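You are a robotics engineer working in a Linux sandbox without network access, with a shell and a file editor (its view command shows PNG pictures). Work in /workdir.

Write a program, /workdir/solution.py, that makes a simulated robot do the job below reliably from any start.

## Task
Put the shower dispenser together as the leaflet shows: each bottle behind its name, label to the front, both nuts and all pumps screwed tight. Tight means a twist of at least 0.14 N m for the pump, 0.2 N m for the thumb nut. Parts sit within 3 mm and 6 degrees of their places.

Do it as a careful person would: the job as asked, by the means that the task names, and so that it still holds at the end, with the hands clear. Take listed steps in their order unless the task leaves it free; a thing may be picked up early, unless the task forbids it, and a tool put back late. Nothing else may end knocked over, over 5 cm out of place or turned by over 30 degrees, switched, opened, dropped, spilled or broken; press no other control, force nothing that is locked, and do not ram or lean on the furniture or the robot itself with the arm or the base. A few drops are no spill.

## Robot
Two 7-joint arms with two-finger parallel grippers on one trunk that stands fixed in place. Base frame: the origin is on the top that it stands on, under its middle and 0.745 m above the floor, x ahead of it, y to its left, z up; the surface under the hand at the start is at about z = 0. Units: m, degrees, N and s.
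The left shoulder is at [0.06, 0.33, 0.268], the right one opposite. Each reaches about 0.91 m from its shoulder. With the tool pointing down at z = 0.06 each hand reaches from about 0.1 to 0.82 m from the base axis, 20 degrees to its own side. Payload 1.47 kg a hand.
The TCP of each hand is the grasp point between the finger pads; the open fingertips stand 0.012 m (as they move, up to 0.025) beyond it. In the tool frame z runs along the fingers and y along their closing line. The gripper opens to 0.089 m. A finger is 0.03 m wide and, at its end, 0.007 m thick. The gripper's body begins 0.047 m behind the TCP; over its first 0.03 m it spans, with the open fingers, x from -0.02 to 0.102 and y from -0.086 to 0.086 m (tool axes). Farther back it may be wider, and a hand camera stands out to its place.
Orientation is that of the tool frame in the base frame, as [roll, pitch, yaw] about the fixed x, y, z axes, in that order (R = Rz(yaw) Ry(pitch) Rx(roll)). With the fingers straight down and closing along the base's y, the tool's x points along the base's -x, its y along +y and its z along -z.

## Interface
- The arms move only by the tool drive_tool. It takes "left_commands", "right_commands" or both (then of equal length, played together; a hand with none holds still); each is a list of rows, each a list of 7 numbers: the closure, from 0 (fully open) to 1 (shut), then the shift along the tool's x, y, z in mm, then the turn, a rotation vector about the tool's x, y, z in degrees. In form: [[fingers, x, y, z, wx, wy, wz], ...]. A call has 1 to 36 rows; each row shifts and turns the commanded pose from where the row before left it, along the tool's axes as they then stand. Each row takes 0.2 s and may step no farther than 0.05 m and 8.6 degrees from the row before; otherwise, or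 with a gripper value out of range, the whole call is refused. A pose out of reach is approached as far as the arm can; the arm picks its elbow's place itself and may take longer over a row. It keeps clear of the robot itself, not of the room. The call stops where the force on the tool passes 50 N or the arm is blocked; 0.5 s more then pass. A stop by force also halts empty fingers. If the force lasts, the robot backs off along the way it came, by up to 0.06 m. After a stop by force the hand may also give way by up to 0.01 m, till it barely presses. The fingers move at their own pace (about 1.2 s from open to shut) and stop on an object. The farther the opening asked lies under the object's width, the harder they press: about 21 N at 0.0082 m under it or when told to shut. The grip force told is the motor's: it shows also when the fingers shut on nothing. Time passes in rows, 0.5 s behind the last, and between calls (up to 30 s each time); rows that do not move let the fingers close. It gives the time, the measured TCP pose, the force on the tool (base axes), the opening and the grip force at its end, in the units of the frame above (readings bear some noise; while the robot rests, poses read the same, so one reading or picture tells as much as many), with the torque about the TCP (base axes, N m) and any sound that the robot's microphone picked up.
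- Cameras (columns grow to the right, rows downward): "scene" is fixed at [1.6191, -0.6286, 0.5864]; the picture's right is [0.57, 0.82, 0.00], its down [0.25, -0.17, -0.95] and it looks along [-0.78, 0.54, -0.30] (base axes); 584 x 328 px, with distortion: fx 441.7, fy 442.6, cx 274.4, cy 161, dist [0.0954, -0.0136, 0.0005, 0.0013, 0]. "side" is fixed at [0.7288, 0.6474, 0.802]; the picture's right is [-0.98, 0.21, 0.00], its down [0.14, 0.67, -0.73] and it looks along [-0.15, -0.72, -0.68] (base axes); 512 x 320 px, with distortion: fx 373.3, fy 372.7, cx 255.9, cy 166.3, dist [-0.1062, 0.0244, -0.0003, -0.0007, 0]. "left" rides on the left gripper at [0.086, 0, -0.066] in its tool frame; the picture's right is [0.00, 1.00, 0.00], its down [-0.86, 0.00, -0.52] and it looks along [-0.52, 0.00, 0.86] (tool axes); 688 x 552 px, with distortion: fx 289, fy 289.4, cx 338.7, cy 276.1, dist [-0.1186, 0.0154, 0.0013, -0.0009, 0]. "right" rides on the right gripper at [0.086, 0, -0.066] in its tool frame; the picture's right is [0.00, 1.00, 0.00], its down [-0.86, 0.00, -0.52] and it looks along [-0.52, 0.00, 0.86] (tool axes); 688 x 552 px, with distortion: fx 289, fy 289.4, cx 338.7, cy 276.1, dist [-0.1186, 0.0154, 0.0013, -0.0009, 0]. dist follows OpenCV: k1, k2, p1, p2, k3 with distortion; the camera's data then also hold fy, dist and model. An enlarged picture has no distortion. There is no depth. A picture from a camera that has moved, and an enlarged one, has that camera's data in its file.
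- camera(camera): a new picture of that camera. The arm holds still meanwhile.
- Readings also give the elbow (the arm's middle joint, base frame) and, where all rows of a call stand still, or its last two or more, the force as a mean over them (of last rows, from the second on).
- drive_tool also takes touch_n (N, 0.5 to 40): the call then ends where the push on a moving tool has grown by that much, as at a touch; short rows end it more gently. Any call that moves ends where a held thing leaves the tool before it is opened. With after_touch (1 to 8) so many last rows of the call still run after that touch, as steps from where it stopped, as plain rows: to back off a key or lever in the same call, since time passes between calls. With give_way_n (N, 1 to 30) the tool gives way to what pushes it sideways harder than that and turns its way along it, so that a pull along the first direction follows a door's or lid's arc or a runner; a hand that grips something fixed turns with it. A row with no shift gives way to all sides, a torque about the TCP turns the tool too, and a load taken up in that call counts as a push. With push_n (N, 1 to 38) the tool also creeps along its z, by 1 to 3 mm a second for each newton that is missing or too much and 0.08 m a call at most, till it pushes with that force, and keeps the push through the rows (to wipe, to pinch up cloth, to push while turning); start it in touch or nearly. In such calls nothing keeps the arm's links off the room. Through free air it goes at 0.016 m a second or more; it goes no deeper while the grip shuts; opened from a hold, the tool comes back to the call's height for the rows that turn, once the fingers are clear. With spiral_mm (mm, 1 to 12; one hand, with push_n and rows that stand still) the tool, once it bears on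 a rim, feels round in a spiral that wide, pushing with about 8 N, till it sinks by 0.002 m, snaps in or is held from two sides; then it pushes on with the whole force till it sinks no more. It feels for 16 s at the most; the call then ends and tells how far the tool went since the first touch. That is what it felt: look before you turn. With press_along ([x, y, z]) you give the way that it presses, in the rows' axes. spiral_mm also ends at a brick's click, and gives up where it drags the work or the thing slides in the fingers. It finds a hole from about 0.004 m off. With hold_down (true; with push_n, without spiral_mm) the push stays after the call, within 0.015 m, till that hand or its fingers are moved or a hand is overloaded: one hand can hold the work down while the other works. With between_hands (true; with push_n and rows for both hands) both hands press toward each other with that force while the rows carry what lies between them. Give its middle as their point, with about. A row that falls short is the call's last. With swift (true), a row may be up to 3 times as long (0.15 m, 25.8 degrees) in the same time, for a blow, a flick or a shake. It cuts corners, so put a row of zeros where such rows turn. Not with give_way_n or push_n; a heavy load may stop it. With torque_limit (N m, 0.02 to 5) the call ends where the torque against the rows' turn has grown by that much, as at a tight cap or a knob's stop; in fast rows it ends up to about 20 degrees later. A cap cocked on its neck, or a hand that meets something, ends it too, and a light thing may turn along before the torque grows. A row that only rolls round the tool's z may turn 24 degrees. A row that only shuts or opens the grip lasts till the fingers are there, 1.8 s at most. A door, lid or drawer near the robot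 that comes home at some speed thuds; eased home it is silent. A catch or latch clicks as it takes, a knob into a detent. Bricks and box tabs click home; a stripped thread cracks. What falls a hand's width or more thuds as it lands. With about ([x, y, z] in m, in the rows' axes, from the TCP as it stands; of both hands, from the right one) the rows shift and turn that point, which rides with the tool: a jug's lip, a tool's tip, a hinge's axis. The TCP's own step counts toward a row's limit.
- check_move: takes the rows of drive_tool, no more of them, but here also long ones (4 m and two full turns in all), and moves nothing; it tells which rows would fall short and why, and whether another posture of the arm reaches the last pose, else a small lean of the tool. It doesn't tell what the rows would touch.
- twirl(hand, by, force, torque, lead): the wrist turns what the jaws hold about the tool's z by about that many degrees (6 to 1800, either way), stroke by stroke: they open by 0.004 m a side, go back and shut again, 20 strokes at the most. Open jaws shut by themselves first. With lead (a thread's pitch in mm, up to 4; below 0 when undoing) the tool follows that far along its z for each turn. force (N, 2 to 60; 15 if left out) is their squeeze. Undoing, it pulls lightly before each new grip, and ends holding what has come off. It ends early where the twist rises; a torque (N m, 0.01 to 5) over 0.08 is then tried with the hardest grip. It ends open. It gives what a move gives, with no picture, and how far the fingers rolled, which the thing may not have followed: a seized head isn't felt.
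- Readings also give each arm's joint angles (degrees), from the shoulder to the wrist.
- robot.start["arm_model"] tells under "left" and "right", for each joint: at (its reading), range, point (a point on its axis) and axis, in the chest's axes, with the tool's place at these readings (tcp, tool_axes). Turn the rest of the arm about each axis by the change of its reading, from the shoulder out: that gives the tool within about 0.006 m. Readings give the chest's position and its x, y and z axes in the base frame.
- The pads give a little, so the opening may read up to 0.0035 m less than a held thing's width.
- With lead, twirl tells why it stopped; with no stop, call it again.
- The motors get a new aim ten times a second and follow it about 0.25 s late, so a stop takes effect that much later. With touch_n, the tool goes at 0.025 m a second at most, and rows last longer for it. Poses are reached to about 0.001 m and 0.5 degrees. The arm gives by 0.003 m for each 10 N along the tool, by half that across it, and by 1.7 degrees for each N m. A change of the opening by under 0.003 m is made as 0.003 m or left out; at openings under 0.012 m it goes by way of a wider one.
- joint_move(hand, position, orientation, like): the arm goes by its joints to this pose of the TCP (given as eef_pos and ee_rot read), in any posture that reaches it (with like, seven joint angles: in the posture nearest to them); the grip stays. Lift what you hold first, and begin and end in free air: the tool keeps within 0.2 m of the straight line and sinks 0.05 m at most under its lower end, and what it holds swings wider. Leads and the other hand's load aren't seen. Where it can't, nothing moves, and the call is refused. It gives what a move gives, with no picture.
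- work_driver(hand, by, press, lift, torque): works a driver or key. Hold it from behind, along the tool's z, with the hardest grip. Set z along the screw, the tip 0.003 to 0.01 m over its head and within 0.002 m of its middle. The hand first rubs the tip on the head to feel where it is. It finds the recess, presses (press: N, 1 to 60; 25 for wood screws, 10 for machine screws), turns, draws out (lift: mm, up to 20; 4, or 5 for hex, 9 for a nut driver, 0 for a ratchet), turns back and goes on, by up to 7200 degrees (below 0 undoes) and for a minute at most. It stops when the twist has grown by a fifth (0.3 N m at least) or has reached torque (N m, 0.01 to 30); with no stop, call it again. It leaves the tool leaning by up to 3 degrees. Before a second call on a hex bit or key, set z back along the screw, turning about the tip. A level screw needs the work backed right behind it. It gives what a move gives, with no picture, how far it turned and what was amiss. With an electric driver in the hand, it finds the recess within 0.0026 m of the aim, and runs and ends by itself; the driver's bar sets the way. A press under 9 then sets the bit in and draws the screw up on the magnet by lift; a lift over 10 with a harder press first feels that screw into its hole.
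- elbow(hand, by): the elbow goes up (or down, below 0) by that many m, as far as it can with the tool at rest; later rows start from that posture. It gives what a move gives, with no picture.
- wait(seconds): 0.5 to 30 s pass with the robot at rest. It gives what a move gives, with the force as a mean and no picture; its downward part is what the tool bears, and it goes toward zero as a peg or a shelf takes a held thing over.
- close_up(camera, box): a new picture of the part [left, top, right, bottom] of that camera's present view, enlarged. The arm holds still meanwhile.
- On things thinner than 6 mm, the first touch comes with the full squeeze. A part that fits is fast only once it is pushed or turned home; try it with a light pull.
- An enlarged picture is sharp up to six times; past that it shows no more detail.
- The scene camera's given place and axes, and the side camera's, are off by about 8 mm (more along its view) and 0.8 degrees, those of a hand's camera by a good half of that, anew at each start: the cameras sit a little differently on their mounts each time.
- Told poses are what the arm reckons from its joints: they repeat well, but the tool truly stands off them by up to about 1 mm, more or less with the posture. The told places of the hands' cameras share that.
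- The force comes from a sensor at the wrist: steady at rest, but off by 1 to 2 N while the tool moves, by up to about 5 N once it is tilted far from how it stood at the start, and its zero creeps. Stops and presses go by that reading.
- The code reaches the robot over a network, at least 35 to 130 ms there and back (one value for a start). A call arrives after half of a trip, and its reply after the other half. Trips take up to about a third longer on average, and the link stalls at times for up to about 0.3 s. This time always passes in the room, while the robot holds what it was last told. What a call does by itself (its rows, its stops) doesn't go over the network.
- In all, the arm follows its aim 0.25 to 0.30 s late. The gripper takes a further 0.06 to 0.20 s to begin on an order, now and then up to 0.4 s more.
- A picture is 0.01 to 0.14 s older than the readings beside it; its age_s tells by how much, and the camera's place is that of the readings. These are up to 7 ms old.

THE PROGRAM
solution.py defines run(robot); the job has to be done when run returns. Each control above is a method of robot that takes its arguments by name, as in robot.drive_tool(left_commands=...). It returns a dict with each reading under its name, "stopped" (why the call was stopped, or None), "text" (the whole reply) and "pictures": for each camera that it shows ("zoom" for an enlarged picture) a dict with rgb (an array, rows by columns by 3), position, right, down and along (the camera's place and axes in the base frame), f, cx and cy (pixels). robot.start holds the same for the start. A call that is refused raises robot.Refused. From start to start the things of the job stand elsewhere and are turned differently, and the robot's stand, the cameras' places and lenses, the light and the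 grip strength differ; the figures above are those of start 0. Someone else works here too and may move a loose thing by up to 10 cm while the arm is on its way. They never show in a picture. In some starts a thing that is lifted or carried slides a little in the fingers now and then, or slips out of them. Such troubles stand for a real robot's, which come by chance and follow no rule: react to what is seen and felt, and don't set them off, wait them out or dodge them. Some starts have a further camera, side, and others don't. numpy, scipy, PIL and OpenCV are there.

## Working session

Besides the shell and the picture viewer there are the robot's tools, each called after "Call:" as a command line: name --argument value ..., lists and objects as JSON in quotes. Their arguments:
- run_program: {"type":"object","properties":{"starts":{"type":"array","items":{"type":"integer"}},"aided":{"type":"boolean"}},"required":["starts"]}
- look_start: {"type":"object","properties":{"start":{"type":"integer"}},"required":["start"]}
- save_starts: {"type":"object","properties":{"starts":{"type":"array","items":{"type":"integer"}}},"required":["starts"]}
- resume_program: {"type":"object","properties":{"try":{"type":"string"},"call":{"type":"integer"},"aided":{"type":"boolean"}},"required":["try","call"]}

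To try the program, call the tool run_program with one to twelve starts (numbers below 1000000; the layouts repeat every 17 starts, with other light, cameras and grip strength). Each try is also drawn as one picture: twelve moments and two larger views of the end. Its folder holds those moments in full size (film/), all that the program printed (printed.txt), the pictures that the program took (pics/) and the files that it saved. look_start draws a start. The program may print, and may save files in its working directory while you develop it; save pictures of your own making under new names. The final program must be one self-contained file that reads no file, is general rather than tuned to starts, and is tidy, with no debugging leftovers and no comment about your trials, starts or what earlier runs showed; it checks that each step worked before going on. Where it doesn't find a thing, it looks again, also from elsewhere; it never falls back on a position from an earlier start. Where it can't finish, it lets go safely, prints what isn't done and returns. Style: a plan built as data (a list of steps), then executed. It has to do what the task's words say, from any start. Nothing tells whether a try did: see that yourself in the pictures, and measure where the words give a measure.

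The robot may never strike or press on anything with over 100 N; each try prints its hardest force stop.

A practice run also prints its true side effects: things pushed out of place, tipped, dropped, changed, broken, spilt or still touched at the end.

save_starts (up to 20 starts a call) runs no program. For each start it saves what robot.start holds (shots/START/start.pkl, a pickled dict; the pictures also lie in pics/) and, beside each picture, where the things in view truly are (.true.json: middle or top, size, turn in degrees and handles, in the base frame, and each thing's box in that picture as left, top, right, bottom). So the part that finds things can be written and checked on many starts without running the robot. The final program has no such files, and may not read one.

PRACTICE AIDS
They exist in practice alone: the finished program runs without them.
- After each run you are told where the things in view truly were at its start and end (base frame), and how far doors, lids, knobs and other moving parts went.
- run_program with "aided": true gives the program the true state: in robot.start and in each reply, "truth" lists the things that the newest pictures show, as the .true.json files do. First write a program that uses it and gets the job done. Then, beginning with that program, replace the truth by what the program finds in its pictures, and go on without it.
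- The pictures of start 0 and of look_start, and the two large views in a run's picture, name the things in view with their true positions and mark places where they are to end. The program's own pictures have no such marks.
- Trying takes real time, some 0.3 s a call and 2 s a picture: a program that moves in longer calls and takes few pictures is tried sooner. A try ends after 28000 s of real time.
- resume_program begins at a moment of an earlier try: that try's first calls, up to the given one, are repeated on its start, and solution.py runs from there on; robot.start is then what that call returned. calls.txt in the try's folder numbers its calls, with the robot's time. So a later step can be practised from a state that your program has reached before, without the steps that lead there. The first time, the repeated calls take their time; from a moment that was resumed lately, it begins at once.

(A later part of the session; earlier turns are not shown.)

```bash
cd /workdir && cat src/c_space.py src/d_sight.py
```

```text
# ---------------------------------------------------------------- free space

def block(low, high, spacing=0.01):
    """Points over the faces of a box."""
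    axes = [np.linspace(a, b, max(2, int(np.ceil(abs(b - a) / spacing)) + 1)) for a, b in zip(low, high)]
    points = np.array(list(product(*axes)))
    return points[(np.isclose(points, low) | np.isclose(points, high)).any(axis=1)]


def ring(radius, z, count=24):
    angle = np.linspace(0, 2 * np.pi, count, endpoint=False)
    return np.c_[radius * np.cos(angle), radius * np.sin(angle), np.full(count, z)]


def hand_pieces(opening):
    """The fingers, their links and the hand's body, as clouds of points in the tool frame."""
    inner, tip = opening / 2, fingertip_reach(opening)
    knuckle = np.array([0, np.interp(opening, [0, 0.045, 0.089], [0.055, 0.071, 0.087]),
                        np.interp(opening, [0, 0.045, 0.089], [-0.041, -0.047, -0.069])])
    link = np.linspace([0, inner + 0.016, tip - 0.042], knuckle, 9)
    root = np.linspace([0, inner + 0.003, tip - 0.042], [0, 0.015, -0.06], 9)
    finger = [np.vstack([block((-0.016, inner, tip - 0.04), (0.016, inner + 0.007, tip)),
                         block((-0.010, inner + 0.007, tip - 0.04), (0.010, inner + 0.013, tip - 0.01))]),
              np.vstack([bar + (x, 0, 0) for bar in (link, root) for x in np.linspace(-0.011, 0.011, 5)])]
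    round_slice = np.sign(ring(1, 0, 32)) * np.abs(ring(1, 0, 32)) ** 0.6
    body = [round_slice * (np.interp(z, [-0.145, -0.047], [0.036, 0.024]), 0.051, 0) + (0, 0, z)
            for z in np.linspace(-0.145, -0.047, 8)]
    return [*finger, *[piece * (1, -1, 1) for piece in finger],
            np.vstack([*body, block((-0.02, -0.04, -0.048), (0.02, 0.04, -0.047), 0.006)])]


def hand_points(opening):
    """The outline of the hand, with its plug, camera and wrist."""
    return np.vstack([*hand_pieces(opening),
                      block((-0.056, -0.018, -0.119), (-0.033, 0.018, -0.081), 0.013),
                      block((0.074, -0.014, -0.097), (0.109, 0.014, -0.062), 0.007),
                      np.linspace((0.036, 0, -0.118), (0.08, 0, -0.087), 6),
                      ring(0.052, -0.16), ring(0.05, -0.20), ring(0.06, -0.24), ring(0.07, -0.30)])


def fingertips(opening):
    sides = [side * (opening / 2 + thickness) for side in (-1, 1) for thickness in (0, 0.007)]
    return np.array([(x, y, fingertip_reach(opening)) for x, y in product((-0.015, 0, 0.015), sides)])


class Box:
    def __init__(self, frame, low, high):
        low, high = np.array(low, float), np.array(high, float)
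        middle = frame @ pose((low + high) / 2)
        self.into, self.half = inverse(middle), (high - low) / 2
        extent = np.abs(middle[:3, :3]) @ self.half
        self.low, self.high = middle[:3, 3] - extent, middle[:3, 3] + extent

    def distance(self, points):
        beyond = np.abs(apply(self.into, points)) - self.half
        return np.linalg.norm(np.maximum(beyond, 0), axis=1) + np.minimum(beyond.max(axis=1), 0)


def clearance(points, boxes, enough=0.02):
    """The least distance from the points to the boxes, below zero where one is inside."""
    low, high = points.min(axis=0) - enough, points.max(axis=0) + enough
    near = [box for box in boxes if (box.low < high).all() and (box.high > low).all()]
    return min([enough] + [float(box.distance(points).min()) for box in near])


SOLIDS = {
    "bottle": [((-BOTTLE_HALF, -BOTTLE_HALF, 0), (BOTTLE_HALF, BOTTLE_HALF, BOTTLE_SHOULDER)),
               ((-NECK_RADIUS, -NECK_RADIUS, BOTTLE_SHOULDER), (NECK_RADIUS, NECK_RADIUS, BOTTLE_TOP))],
    "bar": [((-BAR_HALF[0], -BAR_HALF[1], 0), (BAR_HALF[0], BAR_HALF[1], BAR_THICK))],
    "nut": [((-0.011, -0.011, 0), (0.011, 0.011, NUT_HEIGHT))],
    "pump": [((-0.015, -0.015, 0), (0.015, 0.015, COLLAR_HEIGHT)),
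             ((-0.011, -0.011, COLLAR_HEIGHT), (0.011, 0.011, PUMP_TOP)),
             ((0, -0.004, 0.032), (NOZZLE_REACH, 0.004, 0.038)),
             ((-0.003, -0.003, -TUBE_LENGTH), (0.003, 0.003, 0))],
    "holder": [((-BASE_HALF[0], -BASE_HALF[1], 0), (BASE_HALF[0], BASE_HALF[1], BASE_TOP)),
               ((-POCKET_HALF, -0.101, 0), (POCKET_HALF, 0.101, POCKET_TOP)),
               *[((-POST_RADIUS, y - POST_RADIUS, 0), (POST_RADIUS, y + POST_RADIUS, POST_TOP)) for y in POST_YS],
               *[((-0.003, y - 0.003, 0), (0.003, y + 0.003, STUD_TOP)) for y in POST_YS]],
    "bar rest": [((-0.026, y - 0.007, -BAR_REST), (0.026, y + 0.007, 0)) for y in (-0.035, 0.035)],
    "rack": [((-0.021, RACK_ENDS[0], RACK_SHELF - 0.006), (0.021, RACK_ENDS[1], RACK_TOP)),
             *[((-0.021, y - 0.006 * (y > 0), 0), (0.021, y + 0.006 * (y < 0), RACK_TOP)) for y in RACK_ENDS]],
}


def solids(kind, frame):
    return [Box(frame, low, high) for low, high in SOLIDS[kind]]


def outline(kind):
    return np.vstack([block(low, high, 0.015) for low, high in SOLIDS[kind]])


# ---------------------------------------------------------------- what things look like

def drum(radius, low, high):
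    return np.vstack([ring(radius, low), ring(radius, high)])


def brick(low, high, rounding=0.0):
    corners = np.array(list(product(*zip(np.add(low, rounding), np.subtract(high, rounding)))))
    ball = np.array([way for way in product((-1, 0, 1), repeat=3) if any(way)], float)
    ball *= rounding / np.linalg.norm(ball, axis=1, keepdims=True)
    return np.unique((corners[:, None] + ball).reshape(-1, 3).round(6), axis=0)


def along(loop, spacing):
    """Evenly spaced points round a loop, and its direction at each."""
    sides = np.roll(loop, -1, axis=0) - loop
    lengths = np.linalg.norm(sides, axis=1) + 1e-12
    ends = np.cumsum(lengths)
    marks = (np.arange(max(8, ends[-1] // spacing)) + 0.5) / max(8, ends[-1] // spacing) * ends[-1]
    side = np.searchsorted(ends, marks)
    ways = sides[side] / lengths[side, None]
    return loop[side] + ways * (marks - ends[side] + lengths[side])[:, None], ways


class Shape:
    """Convex pieces that make the silhouette, and rims: flat loops, each running anticlockwise
    round what has its colour. Glossy faces, given as planes, mirror their surroundings at a slant."""

    def __init__(self, pieces, rims=(), silhouette=True, glossy=()):
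        self.pieces, self.rims, self.silhouette, self.glossy = pieces, rims, silhouette, np.reshape(glossy, (-1, 4))
        faces = [np.unique(ConvexHull(piece).equations.round(6), axis=0) for piece in pieces]
        self.planes, self.firsts = np.vstack(faces), np.cumsum([0] + [len(face) for face in faces[:-1]])

    def blocks(self, eye, points, limit):
        """Whether the rays from the eye through the points enter the shape before this share of the way."""
        gap = -(self.planes[:, :3] @ eye + self.planes[:, 3]) - 0.0005
        rate = (points - eye) @ self.planes[:, :3].T + 1e-12
        enter = np.maximum.reduceat(np.where(rate < 0, gap / rate, 0), self.firsts, axis=1)
        leave = np.minimum.reduceat(np.where(rate > 0, gap / rate, limit), self.firsts, axis=1)
        return (enter < np.minimum(leave, limit)).any(axis=1)

    def edges(self, seen_from):
        """Points, directions and colour of the edges that show, given the shape's pose in a camera's frame."""
        eye = inverse(seen_from)[:3, 3]
        spacing = max(norm(eye) / 80, 0.0015)
        slant = (self.glossy[:, :3] @ eye + self.glossy[:, 3]) / norm(eye)
        mirrors = self.glossy[(slant > -0.02) & (slant < 0.2)]
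        for piece in self.pieces if self.silhouette else ():
            local = apply(seen_from, piece)
            if local[:, 2].min() > 0.01:
                flat = (local[:, :2] / local[:, 2:]).astype(np.float32)
                points, ways = along(piece[cv2.convexHull(flat, clockwise=True, returnPoints=False)[:, 0]], spacing)
                keep = ~self.blocks(eye, points, 9) & (points @ mirrors[:, :3].T + mirrors[:, 3] < -0.0052).all(axis=1)
                yield points[keep], ways[keep], None
        for rim in self.rims:
            way = eye - rim.loop.mean(axis=0)
            if way @ rim.facing > 0.2 * norm(way):
                points, ways = along(rim.loop, spacing)
                keep = ~self.blocks(eye, points, 0.99)
                yield points[keep], ways[keep], rim.colour


@dataclass(frozen=True)
class Rim:
    loop: np.ndarray
    facing: tuple = (0, 0, 1)
    colour: str = None


LABEL = np.array([(BOTTLE_HALF, y, z) for y, z in ((-0.019, 0.039), (0.019, 0.039), (0.019, 0.094), (-0.019, 0.094))])
BAR_FACE = np.array([(x, y, 1) for x, y in ((-1, -1), (1, -1), (1, 1), (-1, 1))]) * (*BAR_HALF, BAR_THICK)
BAR_HOLES = [ring(0.014, BAR_THICK) + (0, y, 0) for y in POCKET_YS] + [ring(0.0036, BAR_THICK) + (0, y, 0) for y in POST_YS]
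NECK = drum(NECK_RADIUS, BOTTLE_SHOULDER, BOTTLE_TOP)
MOUTH = Rim(ring(MOUTH_RADIUS, BOTTLE_TOP), colour="dark")
PUMP_BODY = Shape([drum(COLLAR_RADIUS, 0, COLLAR_HEIGHT), drum(0.005, COLLAR_HEIGHT, 0.026),
                   drum(HEAD_RADIUS, 0.026, PUMP_TOP)])

SHAPES = {
    "holder": Shape([brick((-BASE_HALF[0], -BASE_HALF[1], 0), (*BASE_HALF, BASE_TOP), 0.002),
                     *[brick((-POCKET_HALF, y - POCKET_HALF, 0), (POCKET_HALF, y + POCKET_HALF, POCKET_TOP))
                       for y in POCKET_YS]]),
    "rack": Shape([*[brick((-0.021, RACK_ENDS[0], z - 0.006), (0.021, RACK_ENDS[1], z)) for z in (RACK_SHELF, RACK_TOP)],
                   *[brick((-0.021, y, 0), (0.021, y - 0.006 * np.sign(y), RACK_TOP)) for y in RACK_ENDS]]),
    "neck": Shape([NECK], [MOUTH]),
    "bottle": Shape([brick((-BOTTLE_HALF, -BOTTLE_HALF, 0), (BOTTLE_HALF, BOTTLE_HALF, BOTTLE_SHOULDER), 0.0048), NECK],
                    [MOUTH, Rim(LABEL, (1, 0, 0), "pale")],
                    glossy=[(x, y, 0, -BOTTLE_HALF) for x, y in ((1, 0), (-1, 0), (0, 1), (0, -1))]),
    "bar": Shape([brick((-BAR_HALF[0], -BAR_HALF[1], 0), (*BAR_HALF, BAR_THICK))],
                 [Rim(BAR_FACE), *[Rim(hole[::-1]) for hole in BAR_HOLES]], silhouette=False),
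    "nut": Shape([drum(NUT_RADIUS, 0.005, NUT_HEIGHT), drum(0.007, 0, 0.005)],
                 [Rim(ring(0.003, NUT_HEIGHT), colour="dark"), Rim(ring(0.003, 0)[::-1], (0, 0, -1), "dark")]),
    "pump": Shape([*PUMP_BODY.pieces, brick((0, -0.004, 0.032), (NOZZLE_REACH, 0.004, 0.038), 0.001)]),
}

# Hues as (red - green, green - blue) over brightness, in light that makes the work board grey.
HUES = {"orange": (0.63, 0.55), "green": (-0.56, 0.32), "blue": (-0.33, -0.58), "brass": (0.27, 0.72)}


@dataclass(eq=False)
class Part:
    name: str
    kind: str
    colour: str
    frame: np.ndarray = None
    last_seen: np.ndarray = None
    home: np.ndarray = None
    screwed: float = 0.0


class Lens:
    """How a hand camera truly sits on its mount, and how it renders the work board's colour."""

    def __init__(self):
        self.frame = np.eye(4)
        self.board = np.array([133.0, 120.0, 100.0])


class View:
    """One picture of a hand camera."""

    def __init__(self, picture, arm):
        self.rgb, self.lens = cv2.GaussianBlur(picture["rgb"].astype(np.float32), (0, 0), 0.7), arm.lens
        axes = Rotation.from_matrix(np.array([picture["right"], picture["down"], picture["along"]]).T)
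        self.told = pose(picture["position"], axes.as_rotvec(degrees=True))
        self.focal = np.array([picture["f"], picture.get("fy", picture["f"])])
        self.centre = np.array([picture["cx"], picture["cy"]])
        self.distortion = picture.get("dist", [0] * 5)
        self.hand = [apply(arm.tool, piece) for piece in hand_pieces(arm.opening)]
        self.maps, self.clear = {}, self.beside_hand()

    def renew(self):
        """Take up what has been learnt about the lens."""
        self.maps, self.clear = {}, self.beside_hand()

    @property
    def frame(self):
        return self.told @ self.lens.frame

    def project(self, local):
        """Pixels of points in the camera's frame; those beside or behind it land far outside."""
        depth = np.maximum(local[..., 2], np.hypot(local[..., 0], local[..., 1]) / 2.2 + 1e-9)
        x, y = local[..., 0] / depth, local[..., 1] / depth
        k1, k2, p1, p2, k3 = self.distortion
        r = x * x + y * y
        gain = 1 + r * (k1 + r * (k2 + r * k3))
        bent = [x * gain + 2 * p1 * x * y + p2 * (r + 2 * x * x), y * gain + p1 * (r + 2 * y * y) + 2 * p2 * x * y]
        return np.where(depth[..., None] > local[..., 2:], -1000, np.stack(bent, -1) * self.focal + self.centre)

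    def pixels(self, points):
        return self.project(apply(inverse(self.frame), points))

    def beside_hand(self):
        """An image that is 1 where the hand does not hide the scene."""
        clear = np.zeros(self.rgb.shape[:2], np.float32)
        clear[3:-3, 3:-3] = 1
        for piece in self.hand:
            pixels = self.pixels(piece)
            pixels = pixels[pixels[:, 0] > -1000]
            if len(pixels) > 2:
                cv2.fillConvexPoly(clear, cv2.convexHull(pixels.astype(np.int32)), 0)
        return cv2.erode(clear, np.ones((5, 5)))

    def map(self, colour):
        """An image that is about 1 where the picture has this colour and lower elsewhere."""
        if colour not in self.maps:
            red, green, blue = cv2.split(self.rgb / self.lens.board.astype(np.float32))
            level = (red + green + blue) / 3 + 0.05
            warm, yellow = (red - green) / level, (green - blue) / level
            if colour in HUES:
                image = 1 - np.hypot(warm - HUES[colour][0], yellow - HUES[colour][1]) / 0.6
            elif colour == "black":
                image = 1.35 * (1 - np.minimum(level, 1.5)) - 1.5 * np.maximum(np.hypot(warm, yellow + 0.07) - 0.15, 0)
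            elif colour == "steel":
                image = 0.3 + 0.5 * level - 4 * np.minimum(np.hypot(warm + 0.06, yellow + 0.16), 0.3)
            elif colour == "pale":
                image = 1 - np.hypot(warm + 0.03, yellow + 0.08) / 0.6 + 0.7 * np.minimum(level - 1, 0)
            else:
                image = -np.log(level + 0.2)
            self.maps[colour] = image.astype(np.float32)
        return self.maps[colour]


def sample(image, pixels):
    """Values of an image at any array of pixels; 0 outside it."""
    flat = np.ascontiguousarray(pixels, np.float32).reshape(-1, 2)
    grid = np.resize(flat, (len(flat) // 1000 + 1, 1000, 2)) if len(flat) else np.zeros((1, 1, 2), np.float32)
    values = cv2.remap(image, grid, None, cv2.INTER_LINEAR).reshape(-1, *image.shape[2:])
    return values[:len(flat)].reshape(*pixels.shape[:-1], *image.shape[2:])


def in_sight(view, points, others):
    """Which points are in the picture and hidden neither by the hand nor by other parts."""
    seen = sample(view.clear, view.pixels(points)) > 0.99
    for other in others:
        into = inverse(other.frame)
        seen[seen] = ~SHAPES[other.kind].blocks(apply(into, view.frame[:3, 3]), apply(into, points[seen]), 0.995)
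    return seen


# ---------------------------------------------------------------- fitting shapes to pictures

def steepest(fall, steps, near, width):
    """For each row, the place and height of the best peak of fall that is close to near."""
    peaks = (fall[:, 1:-1] >= fall[:, :-2]) & (fall[:, 1:-1] > fall[:, 2:])
    best = np.argmax(fall[:, 1:-1] * peaks / (1 + ((steps[1:-1] - near) / width) ** 2), axis=1)
    before, peak, after = (fall[np.arange(len(best)), best + k] for k in range(3))
    place = steps[1 + best] + 0.25 * np.clip((after - before) / (2 * peak - before - after + 1e-6), -1, 1)
    return place, peak * peaks[np.arange(len(best)), best]


def find_edges(view, pixels, normals, colour, reach):
    """How far out along the normals the colour ends, and how sure that is."""
    def across(offsets):
        return pixels[:, None] + normals[:, None] * offsets[..., None]

    steps = np.arange(-reach - 1, reach + 1.1, 0.5)
    clear = sample(view.clear, across(steps)) > 0.99
    fall = sample(view.map(colour), across(steps - 1)) - sample(view.map(colour), across(steps + 1))
    rough, contrast = steepest(fall * clear, steps, 0, reach)
    close = np.arange(-2, 2.1, 0.5)
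    change = sample(view.rgb, across(rough[:, None] + close - 0.7)) - sample(view.rgb, across(rough[:, None] + close + 0.7))
    fine, sharp = steepest((change * change[:, 3:6].sum(axis=1, keepdims=True)).sum(axis=2), close, 0, 2)
    return rough + fine * (sharp > 0), np.clip(contrast / 0.2 - 0.25, 0, 1) * np.where(sharp > 0, 1, 0.3)


class Edges:
    """Points on the edges that a part should show in a view, and how far off the picture has them."""

    def __init__(self, view, part, others, reach):
        seen_from = inverse(view.frame) @ part.frame
        others = [other for other in others if other is not part]
        found = [np.zeros((0, 9))]
        for points, ways, colour in SHAPES[part.kind].edges(seen_from):
            keep = in_sight(view, apply(part.frame, points), others)
            points, ways = points[keep], ways[keep]
            pixels = view.project(apply(seen_from, points))
            normals = (view.project(apply(seen_from, points + 1e-4 * ways)) - pixels) @ [[0, 1], [-1, 0]]
            normals /= np.linalg.norm(normals, axis=1, keepdims=True) + 1e-12
            found.append(np.column_stack([points, pixels, normals,
                                          *find_edges(view, pixels, normals, colour or part.colour, reach)]))
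        found = np.vstack(found)
        self.points, self.pixels, self.normals = found[:, :3], found[:, 3:5], found[:, 5:7]
        self.miss, self.weight = found[:, 7], found[:, 8]
        local = apply(seen_from, self.points)
        slope = np.stack([((view.project(local + 1e-5 * axis) - self.pixels) * self.normals).sum(axis=1) / 1e-5
                          for axis in np.eye(3)], axis=1)
        own = slope @ seen_from[:3, :3]
        self.by_part = np.hstack([rate @ part.frame[:3, :3].T for rate in (own, np.radians(np.cross(self.points, own)))])
        self.by_lens = -np.c_[slope, np.radians(np.cross(local, slope))]


def poses(positions, turns):
    out = np.tile(np.eye(4), (len(turns), 1, 1))
    out[:, :3, :3], out[:, :3, 3] = Rotation.from_rotvec(turns, degrees=True).as_matrix(), positions
    return out


def at_each(frames, points):
    return points @ frames[:, :3, :3].swapaxes(1, 2) + frames[:, None, :3, 3]


def nudged(frame, changes):
    """The frame, shifted and turned on the spot by each of the changes."""
    return poses(frame[:3, 3] + changes[:, :3], changes[:, 3:]) @ pose(-frame[:3, 3]) @ frame


def fit(views, spreads, others=(), reaches=(8, 5, 3, 2, 2)):
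    """Move parts and lenses, each by about its spread (three shifts, three turns, in the base's axes) at
    most, until the parts' edges lie on those in the views. Gives for each part the share of its edges that do."""
    bodies = list(spreads)
    parts = [body for body in bodies if isinstance(body, Part)]
    starts, scale = [body.frame for body in bodies], np.concatenate([spreads[body] for body in bodies]) + 1e-9
    for reach in reaches:
        edges = {(view, part): Edges(view, part, others, reach) for view, part in product(views, parts)}
        slopes = np.vstack([np.hstack([edge.by_part * (body is part) + edge.by_lens * (body is view.lens)
                                       for body in bodies]) for (view, part), edge in edges.items()]) * scale
        miss, weight = (np.concatenate([getattr(edge, key) for edge in edges.values()]) for key in ("miss", "weight"))
        strayed = np.concatenate([np.r_[(body.frame - start)[:3, 3], turn_of(body.frame @ inverse(start))]
                                  for start, body in zip(starts, bodies)]) / scale * (scale > 1e-8)
        step = np.zeros(len(scale))
        for _ in range(6):
            trust = 0.3 * weight / (1 + ((miss - slopes @ step) / (0.25 * reach)) ** 2)
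            step = np.linalg.solve(slopes.T @ (slopes * trust[:, None]) + np.eye(len(scale)),
                                   slopes.T @ (trust * miss) - strayed)
        for body, change in zip(bodies, (step * scale).reshape(-1, 6)):
            body.frame = nudged(body.frame, change[None])[0]
    matched = {part: np.concatenate([edges[view, part].weight * (np.abs(edges[view, part].miss) < 1.3) for view in views])
               for part in parts}
    return {part: float(shares.sum() / (len(shares) + 3)) for part, shares in matched.items()}


# ---------------------------------------------------------------- searching

def pairs(xs, ys, z):
    return np.array([(x, y, z) for x, y in product(xs, ys)])


# For each kind: points inside it, which show its colour from every side, and points round it.
PROBES = {
    "holder": (pairs((-0.036, 0, 0.036), np.linspace(-0.13, 0.13, 7), 0.01),
               np.vstack([pairs((-0.065, 0.065), np.linspace(-0.13, 0.13, 5), 0),
                          pairs((-0.035, -0.02, 0.02, 0.035), (-0.16, 0.16), 0)])),
    "bottle": (np.vstack([block((-0.021, -0.021, 0.005), (0.021, 0.021, 0.1), 0.035), ring(0.009, 0.127, 8)]),
               np.vstack([ring(0.046, 0.02, 8), ring(0.046, 0.09, 8), ring(0.024, 0.13, 8)])),
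    "bar": (np.vstack([pairs((-0.018, 0.018), np.linspace(-0.13, 0.13, 8), 0.005),
                       pairs((0,), (-0.1, -0.035, 0.035, 0.1), 0.005)]),
            np.vstack([pairs((-0.032, 0.032), np.linspace(-0.13, 0.13, 5), 0.005),
                       pairs((-0.005, 0.005), (-0.148, *POCKET_YS, 0.148), 0.005)])),
    "nut": (np.vstack([ring(0.009, 0.007, 6), ring(0.009, 0.014, 6)]), ring(0.02, 0.01, 10)),
    "pump": (np.vstack([ring(0.013, 0.003, 6), ring(0.013, 0.013, 6), ring(0.008, 0.037, 6),
                        pairs(np.linspace(0.016, 0.03, 6), (0,), 0.035)]),
             np.vstack([ring(0.025, 0.008, 8), ring(0.02, 0.035, 8)[1:], ring(0.01, -0.012, 4)])),
}
HEARTS = {"holder": (0, 0, 0.01), "bottle": (0, 0, 0.06), "bar": (0, 0.035, 0.005), "nut": (0, 0, 0.009),
          "pump": (0, 0, 0.015)}


def coloured(views, colour, points, others=()):
    """For each point, the share of the views in which it lies on this colour."""
    hits, looks = 0, 0.4
    for view in views:
        pixels = view.pixels(points)
        seen = in_sight(view, points, others) if others else sample(view.clear, pixels)
        hits, looks = hits + seen * np.clip(sample(view.map(colour), pixels) / 0.3 - 1.2, 0, 1), looks + seen
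    return hits / looks


def likeness(views, part, frames, others=()):
    """For each pose, how well the part's colour fills its shape and no more than that."""
    scores = []
    for batch in np.array_split(frames, len(frames) // 5000 + 1):
        inside, outside = (coloured(views, part.colour, at_each(batch, probes), others) for probes in PROBES[part.kind])
        scores.append(inside.mean(axis=1) - 0.6 * outside.mean(axis=1))
    return np.concatenate(scores)


def candidates(views, part, spots, turns, spread, count):
    """The likeliest poses of a part that has its heart near one of the spots and about one of the turns."""
    centred = inverse(pose(HEARTS[part.kind]))
    shares = coloured(views, part.colour, spots)
    spots = spots[np.argsort(-shares)[:min(np.count_nonzero(shares > 0.3), 60000 // len(turns))]]
    frames = poses(np.repeat(spots, len(turns), axis=0), np.tile(turns, (len(spots), 1)))
    scores = likeness(views, part, frames @ centred) if len(frames) else np.zeros(0)
    chance, found = np.random.default_rng(0), []
    while len(found) < count and scores.max(initial=0) > 0.15:
        best = frames[np.argmax(scores)]
        alike = np.einsum("nij,ij->n", frames[:, :3, :3], best[:3, :3]) > 2.2
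        scores[(np.linalg.norm(frames[:, :3, 3] - best[:3, 3], axis=1) < 0.025) & alike] = 0
        for shrink in (1, 0.7, 0.5, 0.35, 0.25):
            changes = chance.normal(size=(150, 6)) * spread * shrink
            likeliest = np.argsort(-likeness(views, part, nudged(best, changes) @ centred))[:10]
            best = nudged(best, changes[likeliest].mean(axis=0, keepdims=True))[0]
        found.append(best @ centred)
    return found
```

```bash
cd /workdir && cat src/e_bench.py
```

```text
# ---------------------------------------------------------------- where everything is

BOTTLES = {"shampoo bottle": "orange", "shower gel bottle": "green", "hand soap bottle": "blue"}
NUTS = ("thumb nut 1", "thumb nut 2")
PUMPS = ("pump 1", "pump 2", "pump 3")

LEVEL = (0.01, 0.01, 0.0005, 0, 0, 8)
STANDING = (0.01, 0.01, 0.003, 0, 0, 8)
FREE = (0.01, 0.01, 0.01, 8, 8, 8)
ON_MOUNT = (0.005, 0.005, 0.005, 0.5, 0.5, 0.5)
IN_FINGERS = (0.0015, 0.0015, 0.006, 1.5, 1.5, 1.5)

LYING = (0.01, 0.01, 0.002, 2, 2, 8)
SETTLED = (0.002, 0.002, 0.0005, 1, 1, 3)
ZOOMS = {"bottle": 1, "bar": 1, "nut": 3, "pump": 2}


def yaws(step, span=360, spin=0, tip=0):
    """Rotation vectors of a part that is spun about its axis, tipped over, and turned to each yaw."""
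    angles = [(yaw, tip, spin) for yaw in range(0, span, step)]
    return Rotation.from_euler("ZYZ", angles, degrees=True).as_rotvec(degrees=True)


# The ways in which each kind comes to rest, the proper one first: its heart's height over the board, and its turns.
RESTS = {
    "bottle": [(0.06, yaws(15, 90)), (BOTTLE_HALF, yaws(15, tip=90))],
    "bar": [(BAR_REST + 0.005, yaws(5, 180)), (0.005, yaws(5, 180))],
    "nut": [(0.009, yaws(360)), (0.007, yaws(360, tip=180)), (NUT_RADIUS, yaws(30, tip=90)), (0.0114, yaws(30, tip=42))],
    "pump": [(RACK_TOP + 0.015, yaws(20)), (0.016, yaws(20, spin=60, tip=90)), (0.016, yaws(20, spin=-60, tip=90))],
}


def upside_down(height):
    return pose((0, 0, height), (180, 0, 0))


def heart(part):
    return apply(part.frame, HEARTS[part.kind])


def fallen(part):
    return part.kind != "bar" and tilt(part.frame) > 25


def overturned(part):
    return part.kind == "nut" and tilt(part.frame) > 135


def nut_on_end(part):
    return part.kind == "nut" and abs(part.frame[2, 2]) > 0.9


def underside(kind, frame):
    """The height of a part's lowest point."""
    tube_end = [ring(TUBE_RADIUS, -TUBE_LENGTH)] * (kind == "pump")
    return apply(frame, np.vstack(SHAPES[kind].pieces + tube_end))[:, 2].min()


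def resting(kind, frame):
    """A pose of the same attitude that has the part's heart over the origin and its lowest point at its height."""
    return pose(-np.r_[apply(frame, HEARTS[kind])[:2], underside(kind, frame)]) @ frame


def turn_to_nozzle(pump, views):
    """Spin a pump's frame to where the views show something narrow and black stand out from its body."""
    spins, shown = poses(np.zeros(3), yaws(5)), 0
    probes = at_each(spins, pairs(np.linspace(0.018, 0.03, 4), (-0.01, 0, 0.01), 0.035)).reshape(-1, 3)
    for view in views:
        beside = ~PUMP_BODY.blocks(apply(inverse(pump.frame), view.frame[:3, 3]), probes, 9)
        shown += beside * (coloured([view], pump.colour, apply(pump.frame, probes)) - 0.2)
    pump.frame = pump.frame @ spins[np.argmax(shown.reshape(len(spins), -1, 3).sum(axis=1) @ (-0.3, 1, -0.3))]


class Bench:
    """What is known of the holder and the parts; a part that is lost has no frame."""

    def __init__(self):
        self.holder = Part("holder", "holder", "black")
        self.rack = Part("rack", "rack", "wood")
        self.parts = {name: Part(name, "bottle", colour) for name, colour in BOTTLES.items()}
        self.parts["locking bar"] = Part("locking bar", "bar", "steel")
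        self.parts.update({name: Part(name, "nut", "brass") for name in NUTS})
        self.parts.update({name: Part(name, "pump", "black") for name in PUMPS})
        self.pockets, self.fitted, self.fixtures = {}, set(), []
        self.holder_in_doubt = False

    @property
    def known(self):
        return [part for part in (self.holder, *self.parts.values()) if part.frame is not None]

    @property
    def scene(self):
        return self.known + [self.rack] * (self.rack.frame is not None)

    def obstacles(self, without=None):
        if not self.fixtures:
            return [Box(np.eye(4), (-1, -1, -0.1), (1, 1, 0.27))]
        return self.fixtures + [box for part in self.scene if part is not without for box in solids(part.kind, part.frame)]

    def spot_holder(self, views):
        """The holder's rough pose, front and back not told apart, or None."""
        spots = pairs(np.arange(0.15, 0.85, 0.015), np.arange(-0.6, 0.6, 0.015), BOARD_TOP + HEARTS["holder"][2])
        best, found = 0.45, None
        for frame in candidates(views, self.holder, spots, yaws(10, 180), (0.008, 0.008, 0, 0, 0, 5), 4):
            for view in views:
                trial = replace(self.holder, frame=frame)
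                match = fit([view], {trial: LEVEL}, reaches=(10, 8, 5, 3))[trial]
                match *= in_sight(view, apply(trial.frame, PROBES["holder"][0]), []).mean()
                if match > best:
                    best, found = match, trial.frame
        return found

    def calibrate(self, views):
        """Learn each camera's colours and true place from the holder, and read its name plates."""
        board = apply(self.holder.frame, pairs((-0.075, -0.065, 0.065, 0.08, 0.095), np.linspace(-0.13, 0.13, 27), 0))
        lenses = list(dict.fromkeys(view.lens for view in views))
        for lens in lenses:
            lens.board = np.median(np.vstack([sample(view.rgb, view.pixels(board))[in_sight(view, board, [])]
                                              for view in views if view.lens is lens] + [lens.board]), axis=0)
        for reaches in ((12, 8, 5), (4, 3, 2, 2)):
            match = fit(views, {self.holder: LEVEL, **dict.fromkeys(lenses, ON_MOUNT)}, reaches=reaches)
            for view in views:
                view.renew()
        return match[self.holder] > 0.7 and self.read_plates(views)

    def read_plates(self, views):
        """The name plates mark the holder's front, and each has the colour of its bottle."""
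        readings = []
        for frame in (self.holder.frame, self.holder.frame @ pose(turn=(0, 0, 180))):
            facing = [view for view in views if apply(inverse(frame), view.frame[:3, 3])[0] > 0.06]
            plates = [apply(frame, block((0.0315, y - 0.024, 0.018), (0.0315, y + 0.024, 0.026), 0.004)) for y in POCKET_YS]
            for names in permutations(BOTTLES) if facing else ():
                shown = [max(sample(view.map(BOTTLES[name]), view.pixels(plate)).mean() for view in facing)
                         for name, plate in zip(names, plates)]
                readings.append((np.mean(shown), frame, names))
        shown, frame, names = max(readings, key=lambda reading: reading[0], default=(-1, None, None))
        if shown < 0.1:
            return False
        self.holder.frame, self.pockets = frame, dict(zip(names, POCKET_YS))
        self.fixtures = [Box(frame, (-1, -1, -0.1), (1, 1, -BOARD_TOP)), Box(frame, (-0.1, -0.36, -0.1), (0.19, 0.36, 0)),
                         Box(frame, (-0.5, -0.27, 0), (-0.125, 0.4, 0.20)), Box(frame, (-0.5, -0.27, 0), (-0.19, 0.4, 0.28))]
        return True

    def spots(self, part, heights):
        """Places where the part's heart may be, away from other things of its colour."""
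        step = 0.012 if part.kind == "bottle" else 0.006
        grid = np.meshgrid(np.arange(-0.2, 0.28, step), np.arange(-0.5, 0.5, step), heights)
        spots = apply(self.holder.frame, np.stack(grid, axis=-1).reshape(-1, 3))
        for other in self.known:
            if other is not part and other.colour == part.colour:
                for box in solids(other.kind, other.frame):
                    spots = spots[box.distance(spots) > 0.01]
        return spots

    def best_fit(self, part, views, frames, sure, spread=None):
        """Fit the part from each of the poses; gives how well the best one does, and where it ends."""
        best = (0, None)
        for frame in frames:
            trial = replace(part, frame=frame)
            if part.kind == "bar" and tilt(frame) > 90:
                trial.frame = frame @ upside_down(BAR_THICK)
            if part.kind == "bottle":
                self.turn_to_label(trial, views)
            freedom = {trial: spread or (LYING if tilt(frame) > 2 else STANDING)}
            if part.kind == "pump":
                fit(views, freedom, self.scene, reaches=(8, 5))
                turn_to_nozzle(trial, views)
            score = fit(views, freedom, self.scene)[trial]
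            if score > sure - 0.5 and not any(other.kind == part.kind and norm(heart(other) - heart(trial)) < 0.015
                                              for other in self.known):
                best = max(best, (score + likeness(views, trial, trial.frame[None], self.scene)[0], trial.frame),
                           key=lambda result: result[0])
        return best

    def find(self, part, views, hints=(), any_rest=False, sure=1.05):
        """Search the views for a part that stands or, if allowed for, has fallen; tells whether it was found."""
        part.frame, frames = None, list(hints)
        if not views:
            return False
        spread = (0.005, 0.005, 0, 0, 0, 3 if part.kind == "bar" else 10)
        for height, turns in RESTS[part.kind][:None if any_rest else 1]:
            frames += candidates(views, part, self.spots(part, height), turns, spread, 3)
        score, frame = self.best_fit(part, views, frames, sure)
        if any_rest:
            frames = [frame] * (frame is not None)
            if score < 1.5:
                spots, turns = self.spots(part, np.arange(0, 0.16, 0.008)), Rotation.random(500, random_state=0)
                frames += candidates(views, part, spots, turns.as_rotvec(degrees=True), (0.005,) * 3 + (12,) * 3, 8)
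            askew = self.best_fit(part, views, frames, sure, FREE)
            if askew[0] > score + 0.05:
                score, frame = askew
        part.frame = frame if score > sure else None
        return score > sure

    def turn_to_label(self, bottle, views):
        """Turn a bottle's frame to the face that bears the label; tells whether that face is sure."""
        faces, marks = [bottle.frame @ pose(turn=(0, 0, angle)) for angle in (0, 90, 180, 270)], []
        others = [other for other in self.known if other.name != bottle.name]
        for face in faces:
            label = apply(face, block((BOTTLE_HALF, -0.012, 0.045), (BOTTLE_HALF, 0.012, 0.075), 0.008))
            total, weight = 0, 0
            for view in views:
                way, seen = view.frame[:3, 3] - label.mean(axis=0), in_sight(view, label, others)
                slant = way @ face[:3, 0] / norm(way)
                if slant > 0.22 and seen.mean() > 0.5:
                    pale, own = (sample(view.map(colour), view.pixels(label[seen])) for colour in ("pale", bottle.colour))
                    total, weight = total + np.median(pale - own) * slant ** 2, weight + slant ** 2
            marks.append(total / weight if weight else np.nan)
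        second, first = np.argsort(np.nan_to_num(marks, nan=0.3))[-2:]
        bottle.frame = faces[first]
        return marks[first] > 0.5 or (np.isnan(marks[first]) and marks[second] < 0.1)

    def settle(self, views):
        """Fit the lenses and everything found to all the views at once, and note where the parts are kept."""
        lenses = dict.fromkeys((view.lens for view in views), ON_MOUNT)
        spreads = {part: LEVEL if part.kind != "pump" else STANDING for part in self.known}
        fit(views, {**spreads, **lenses}, self.known, reaches=(3, 2, 2))
        for names, axis in ((NUTS, 1), (PUMPS, 0)):
            frames = sorted((self.parts[name].frame for name in names),
                            key=lambda frame: (inverse(self.holder.frame) @ frame)[axis, 3])
            for name, frame in zip(names, frames):
                self.parts[name].frame = frame
        for part in self.parts.values():
            part.home = part.frame
        first, _, last = (self.parts[name].frame[:3, 3] for name in PUMPS)
        self.rack.frame = upright((first + last) / 2 - UP * RACK_TOP, bearing(last - first) + 90)
        self.fixtures += solids("bar rest", self.parts["locking bar"].home)

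    def lose(self, part, where=None):
        part.last_seen, part.frame = part.frame if where is None else where, None
        self.fitted.discard(part)

    def recheck(self, part, views, spread=None):
        """Fit a part afresh from where it should be; gives the share of its edges that match."""
        trial, others = replace(part), [other for other in self.scene if other is not part]
        match = fit(views, {trial: spread or (LEVEL if tilt(part.frame) < 2 else SETTLED)}, others)[trial]
        part.frame = trial.frame if match > 0.35 else part.frame
        return match

    def disturbed(self, part, views):
        """The loose parts round this one that the views do not show where they were."""
        return [other for other in self.known[1:] if other is not part and other not in self.fitted
                and norm((heart(other) - heart(part))[:2]) < 0.16 and self.recheck(other, views) < 0.4]

    def move_holder(self, frame):
        for part in self.fitted:
            part.frame = frame @ inverse(self.holder.frame) @ part.frame
        self.holder.frame = frame

    def follow_holder(self, views):
        """Take up a small shift of the holder, as these views see it."""
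        trial, parts = replace(self.holder), self.known[1:]
        match = fit(views, {trial: (0.002, 0.002, 0.0003, 0, 0, 0.4)}, parts, reaches=(5, 3, 2))[trial]
        if match > 0.6:
            self.move_holder(trial.frame)
        elif match < 0.45 and sum(len(Edges(view, trial, parts, 2).points) for view in views) > 40:
            self.holder_in_doubt = True
            raise Setback("the holder is not where it was seen")

    def regain_holder(self, views):
        """Find the holder again after it has been moved."""
        for frame in (self.holder.frame, self.spot_holder(views)):
            if frame is None:
                continue
            if abs(wrap(heading(frame) - heading(self.holder.frame))) > 90:
                frame = frame @ pose(turn=(0, 0, 180))
            trial, before = replace(self.holder, frame=frame), self.holder.frame
            self.move_holder(frame)
            self.holder_in_doubt = fit(views, {trial: LEVEL}, self.known[1:])[trial] < 0.65
            self.move_holder(before if self.holder_in_doubt else trial.frame)
            if not self.holder_in_doubt:
                return
        raise Setback("the holder is not to be found")

    def in_fingers(self, part, view, tool):
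        """Fit a held part, which may have slid along the fingers."""
        trials = [replace(part, frame=pose(tool[:3, 2] * slide) @ part.frame)
                  for slide in (0, 0.003, -0.003, 0.006, 0.009, 0.012)]
        matches = [fit([view], {trial: IN_FINGERS}, reaches=(8, 6, 4, 3, 2))[trial] for trial in trials]
        best = int(np.argmax(np.array(matches) - 0.01 * np.arange(len(trials))))
        if matches[best] > 0.45:
            part.frame = trials[best].frame

    def bottle_under(self, pump):
        pocket = POCKET_YS[PUMPS.index(pump.name)]
        return next(self.parts[name] for name, y in self.pockets.items() if y == pocket)

    def follow_neck(self, pump, view):
        """A bottle has some play in its pocket, so see where the neck for this pump is."""
        bottle = self.bottle_under(pump)
        neck = replace(bottle, kind="neck")
        others = [other for other in self.known if other is not bottle]
        if fit([view], {neck: (0.002, 0.002, 0.0005, 0, 0, 0)}, others, reaches=(6, 4, 3, 2))[neck] > 0.5:
            bottle.frame = neck.frame

    def goal(self, part):
        """Where a part belongs; for a nut or a pump, where it rests on the start of its thread."""
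        holder = self.holder.frame
        if part.kind == "bottle":
            return holder @ pose((0, self.pockets[part.name], BASE_TOP))
        if part.kind == "bar":
            return holder @ pose((0, 0, POST_TOP))
        thread = THREADS[part.kind]
        if part.kind == "nut":
            return holder @ pose((0, POST_YS[NUTS.index(part.name)], POST_TOP + BAR_THICK + thread.depth))
        seat = apply(self.bottle_under(part).frame, (0, 0, COLLAR_SEAT + thread.depth))
        return upright(seat, heading(holder) + wrap(thread.travel + 4))

    def in_place(self, part):
        miss = inverse(self.goal(part)) @ part.frame
        depth = THREADS[part.kind].depth if part.kind in THREADS else 0
        turn = wrap(2 * heading(miss)) / 2 if part.kind == "bar" else heading(miss)
        return (norm(miss[:2, 3]) < 0.004 and -depth - 0.003 < miss[2, 3] < 0.003 and tilt(miss) < 5
                and (abs(turn) < 8 or part.kind == "nut" or part.screwed > 0))

    def screwed_down(self, part):
        height = part.frame[2, 3] - self.goal(part)[2, 3] + THREADS[part.kind].depth
        return self.in_place(part) and height < 0.0025

    def free_spots(self, part):
        """Bare places on the board, the nearest to the part first."""
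        spots = apply(self.holder.frame, pairs(np.arange(-0.05, 0.16, 0.04), np.arange(-0.32, 0.22, 0.04), 0))
        boxes = self.obstacles(without=part)
        room = np.array(list(product(*[np.linspace(-0.04, 0.04, 5)] * 2, (0.008, 0.015, 0.03, 0.06, 0.1))))
        spots = [spot for spot in spots if clearance(room + spot, boxes) > 0.005]
        return [pose(spot) for spot in sorted(spots, key=lambda spot: norm(spot - heart(part)))]

    def next_places(self, part):
        """Where the part is to go next: to its goal or, if it has fallen, somewhere to stand."""
        if not fallen(part):
            return [self.goal(part)]
        return [self.goal(part), part.home] if part.kind == "pump" else self.free_spots(part)[:3]

    def resting_places(self, part):
        """Poses that have room for the part in the attitude in which it rests now."""
        if part.kind in ("bar", "pump") and not fallen(part):
            return [part.home]
        boxes, places = self.obstacles(without=part), []
        for spot, turn in product(self.free_spots(part), (0,) if nut_on_end(part) else range(0, 360, 30)):
            frame = spot @ pose(turn=(0, 0, turn)) @ resting(part.kind, part.frame)
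            points = apply(frame, outline(part.kind))
            points[:, 2] = np.maximum(points[:, 2], BOARD_TOP + 0.02)
            places += [frame] * (clearance(points, boxes) > 0.012)
        return places
```

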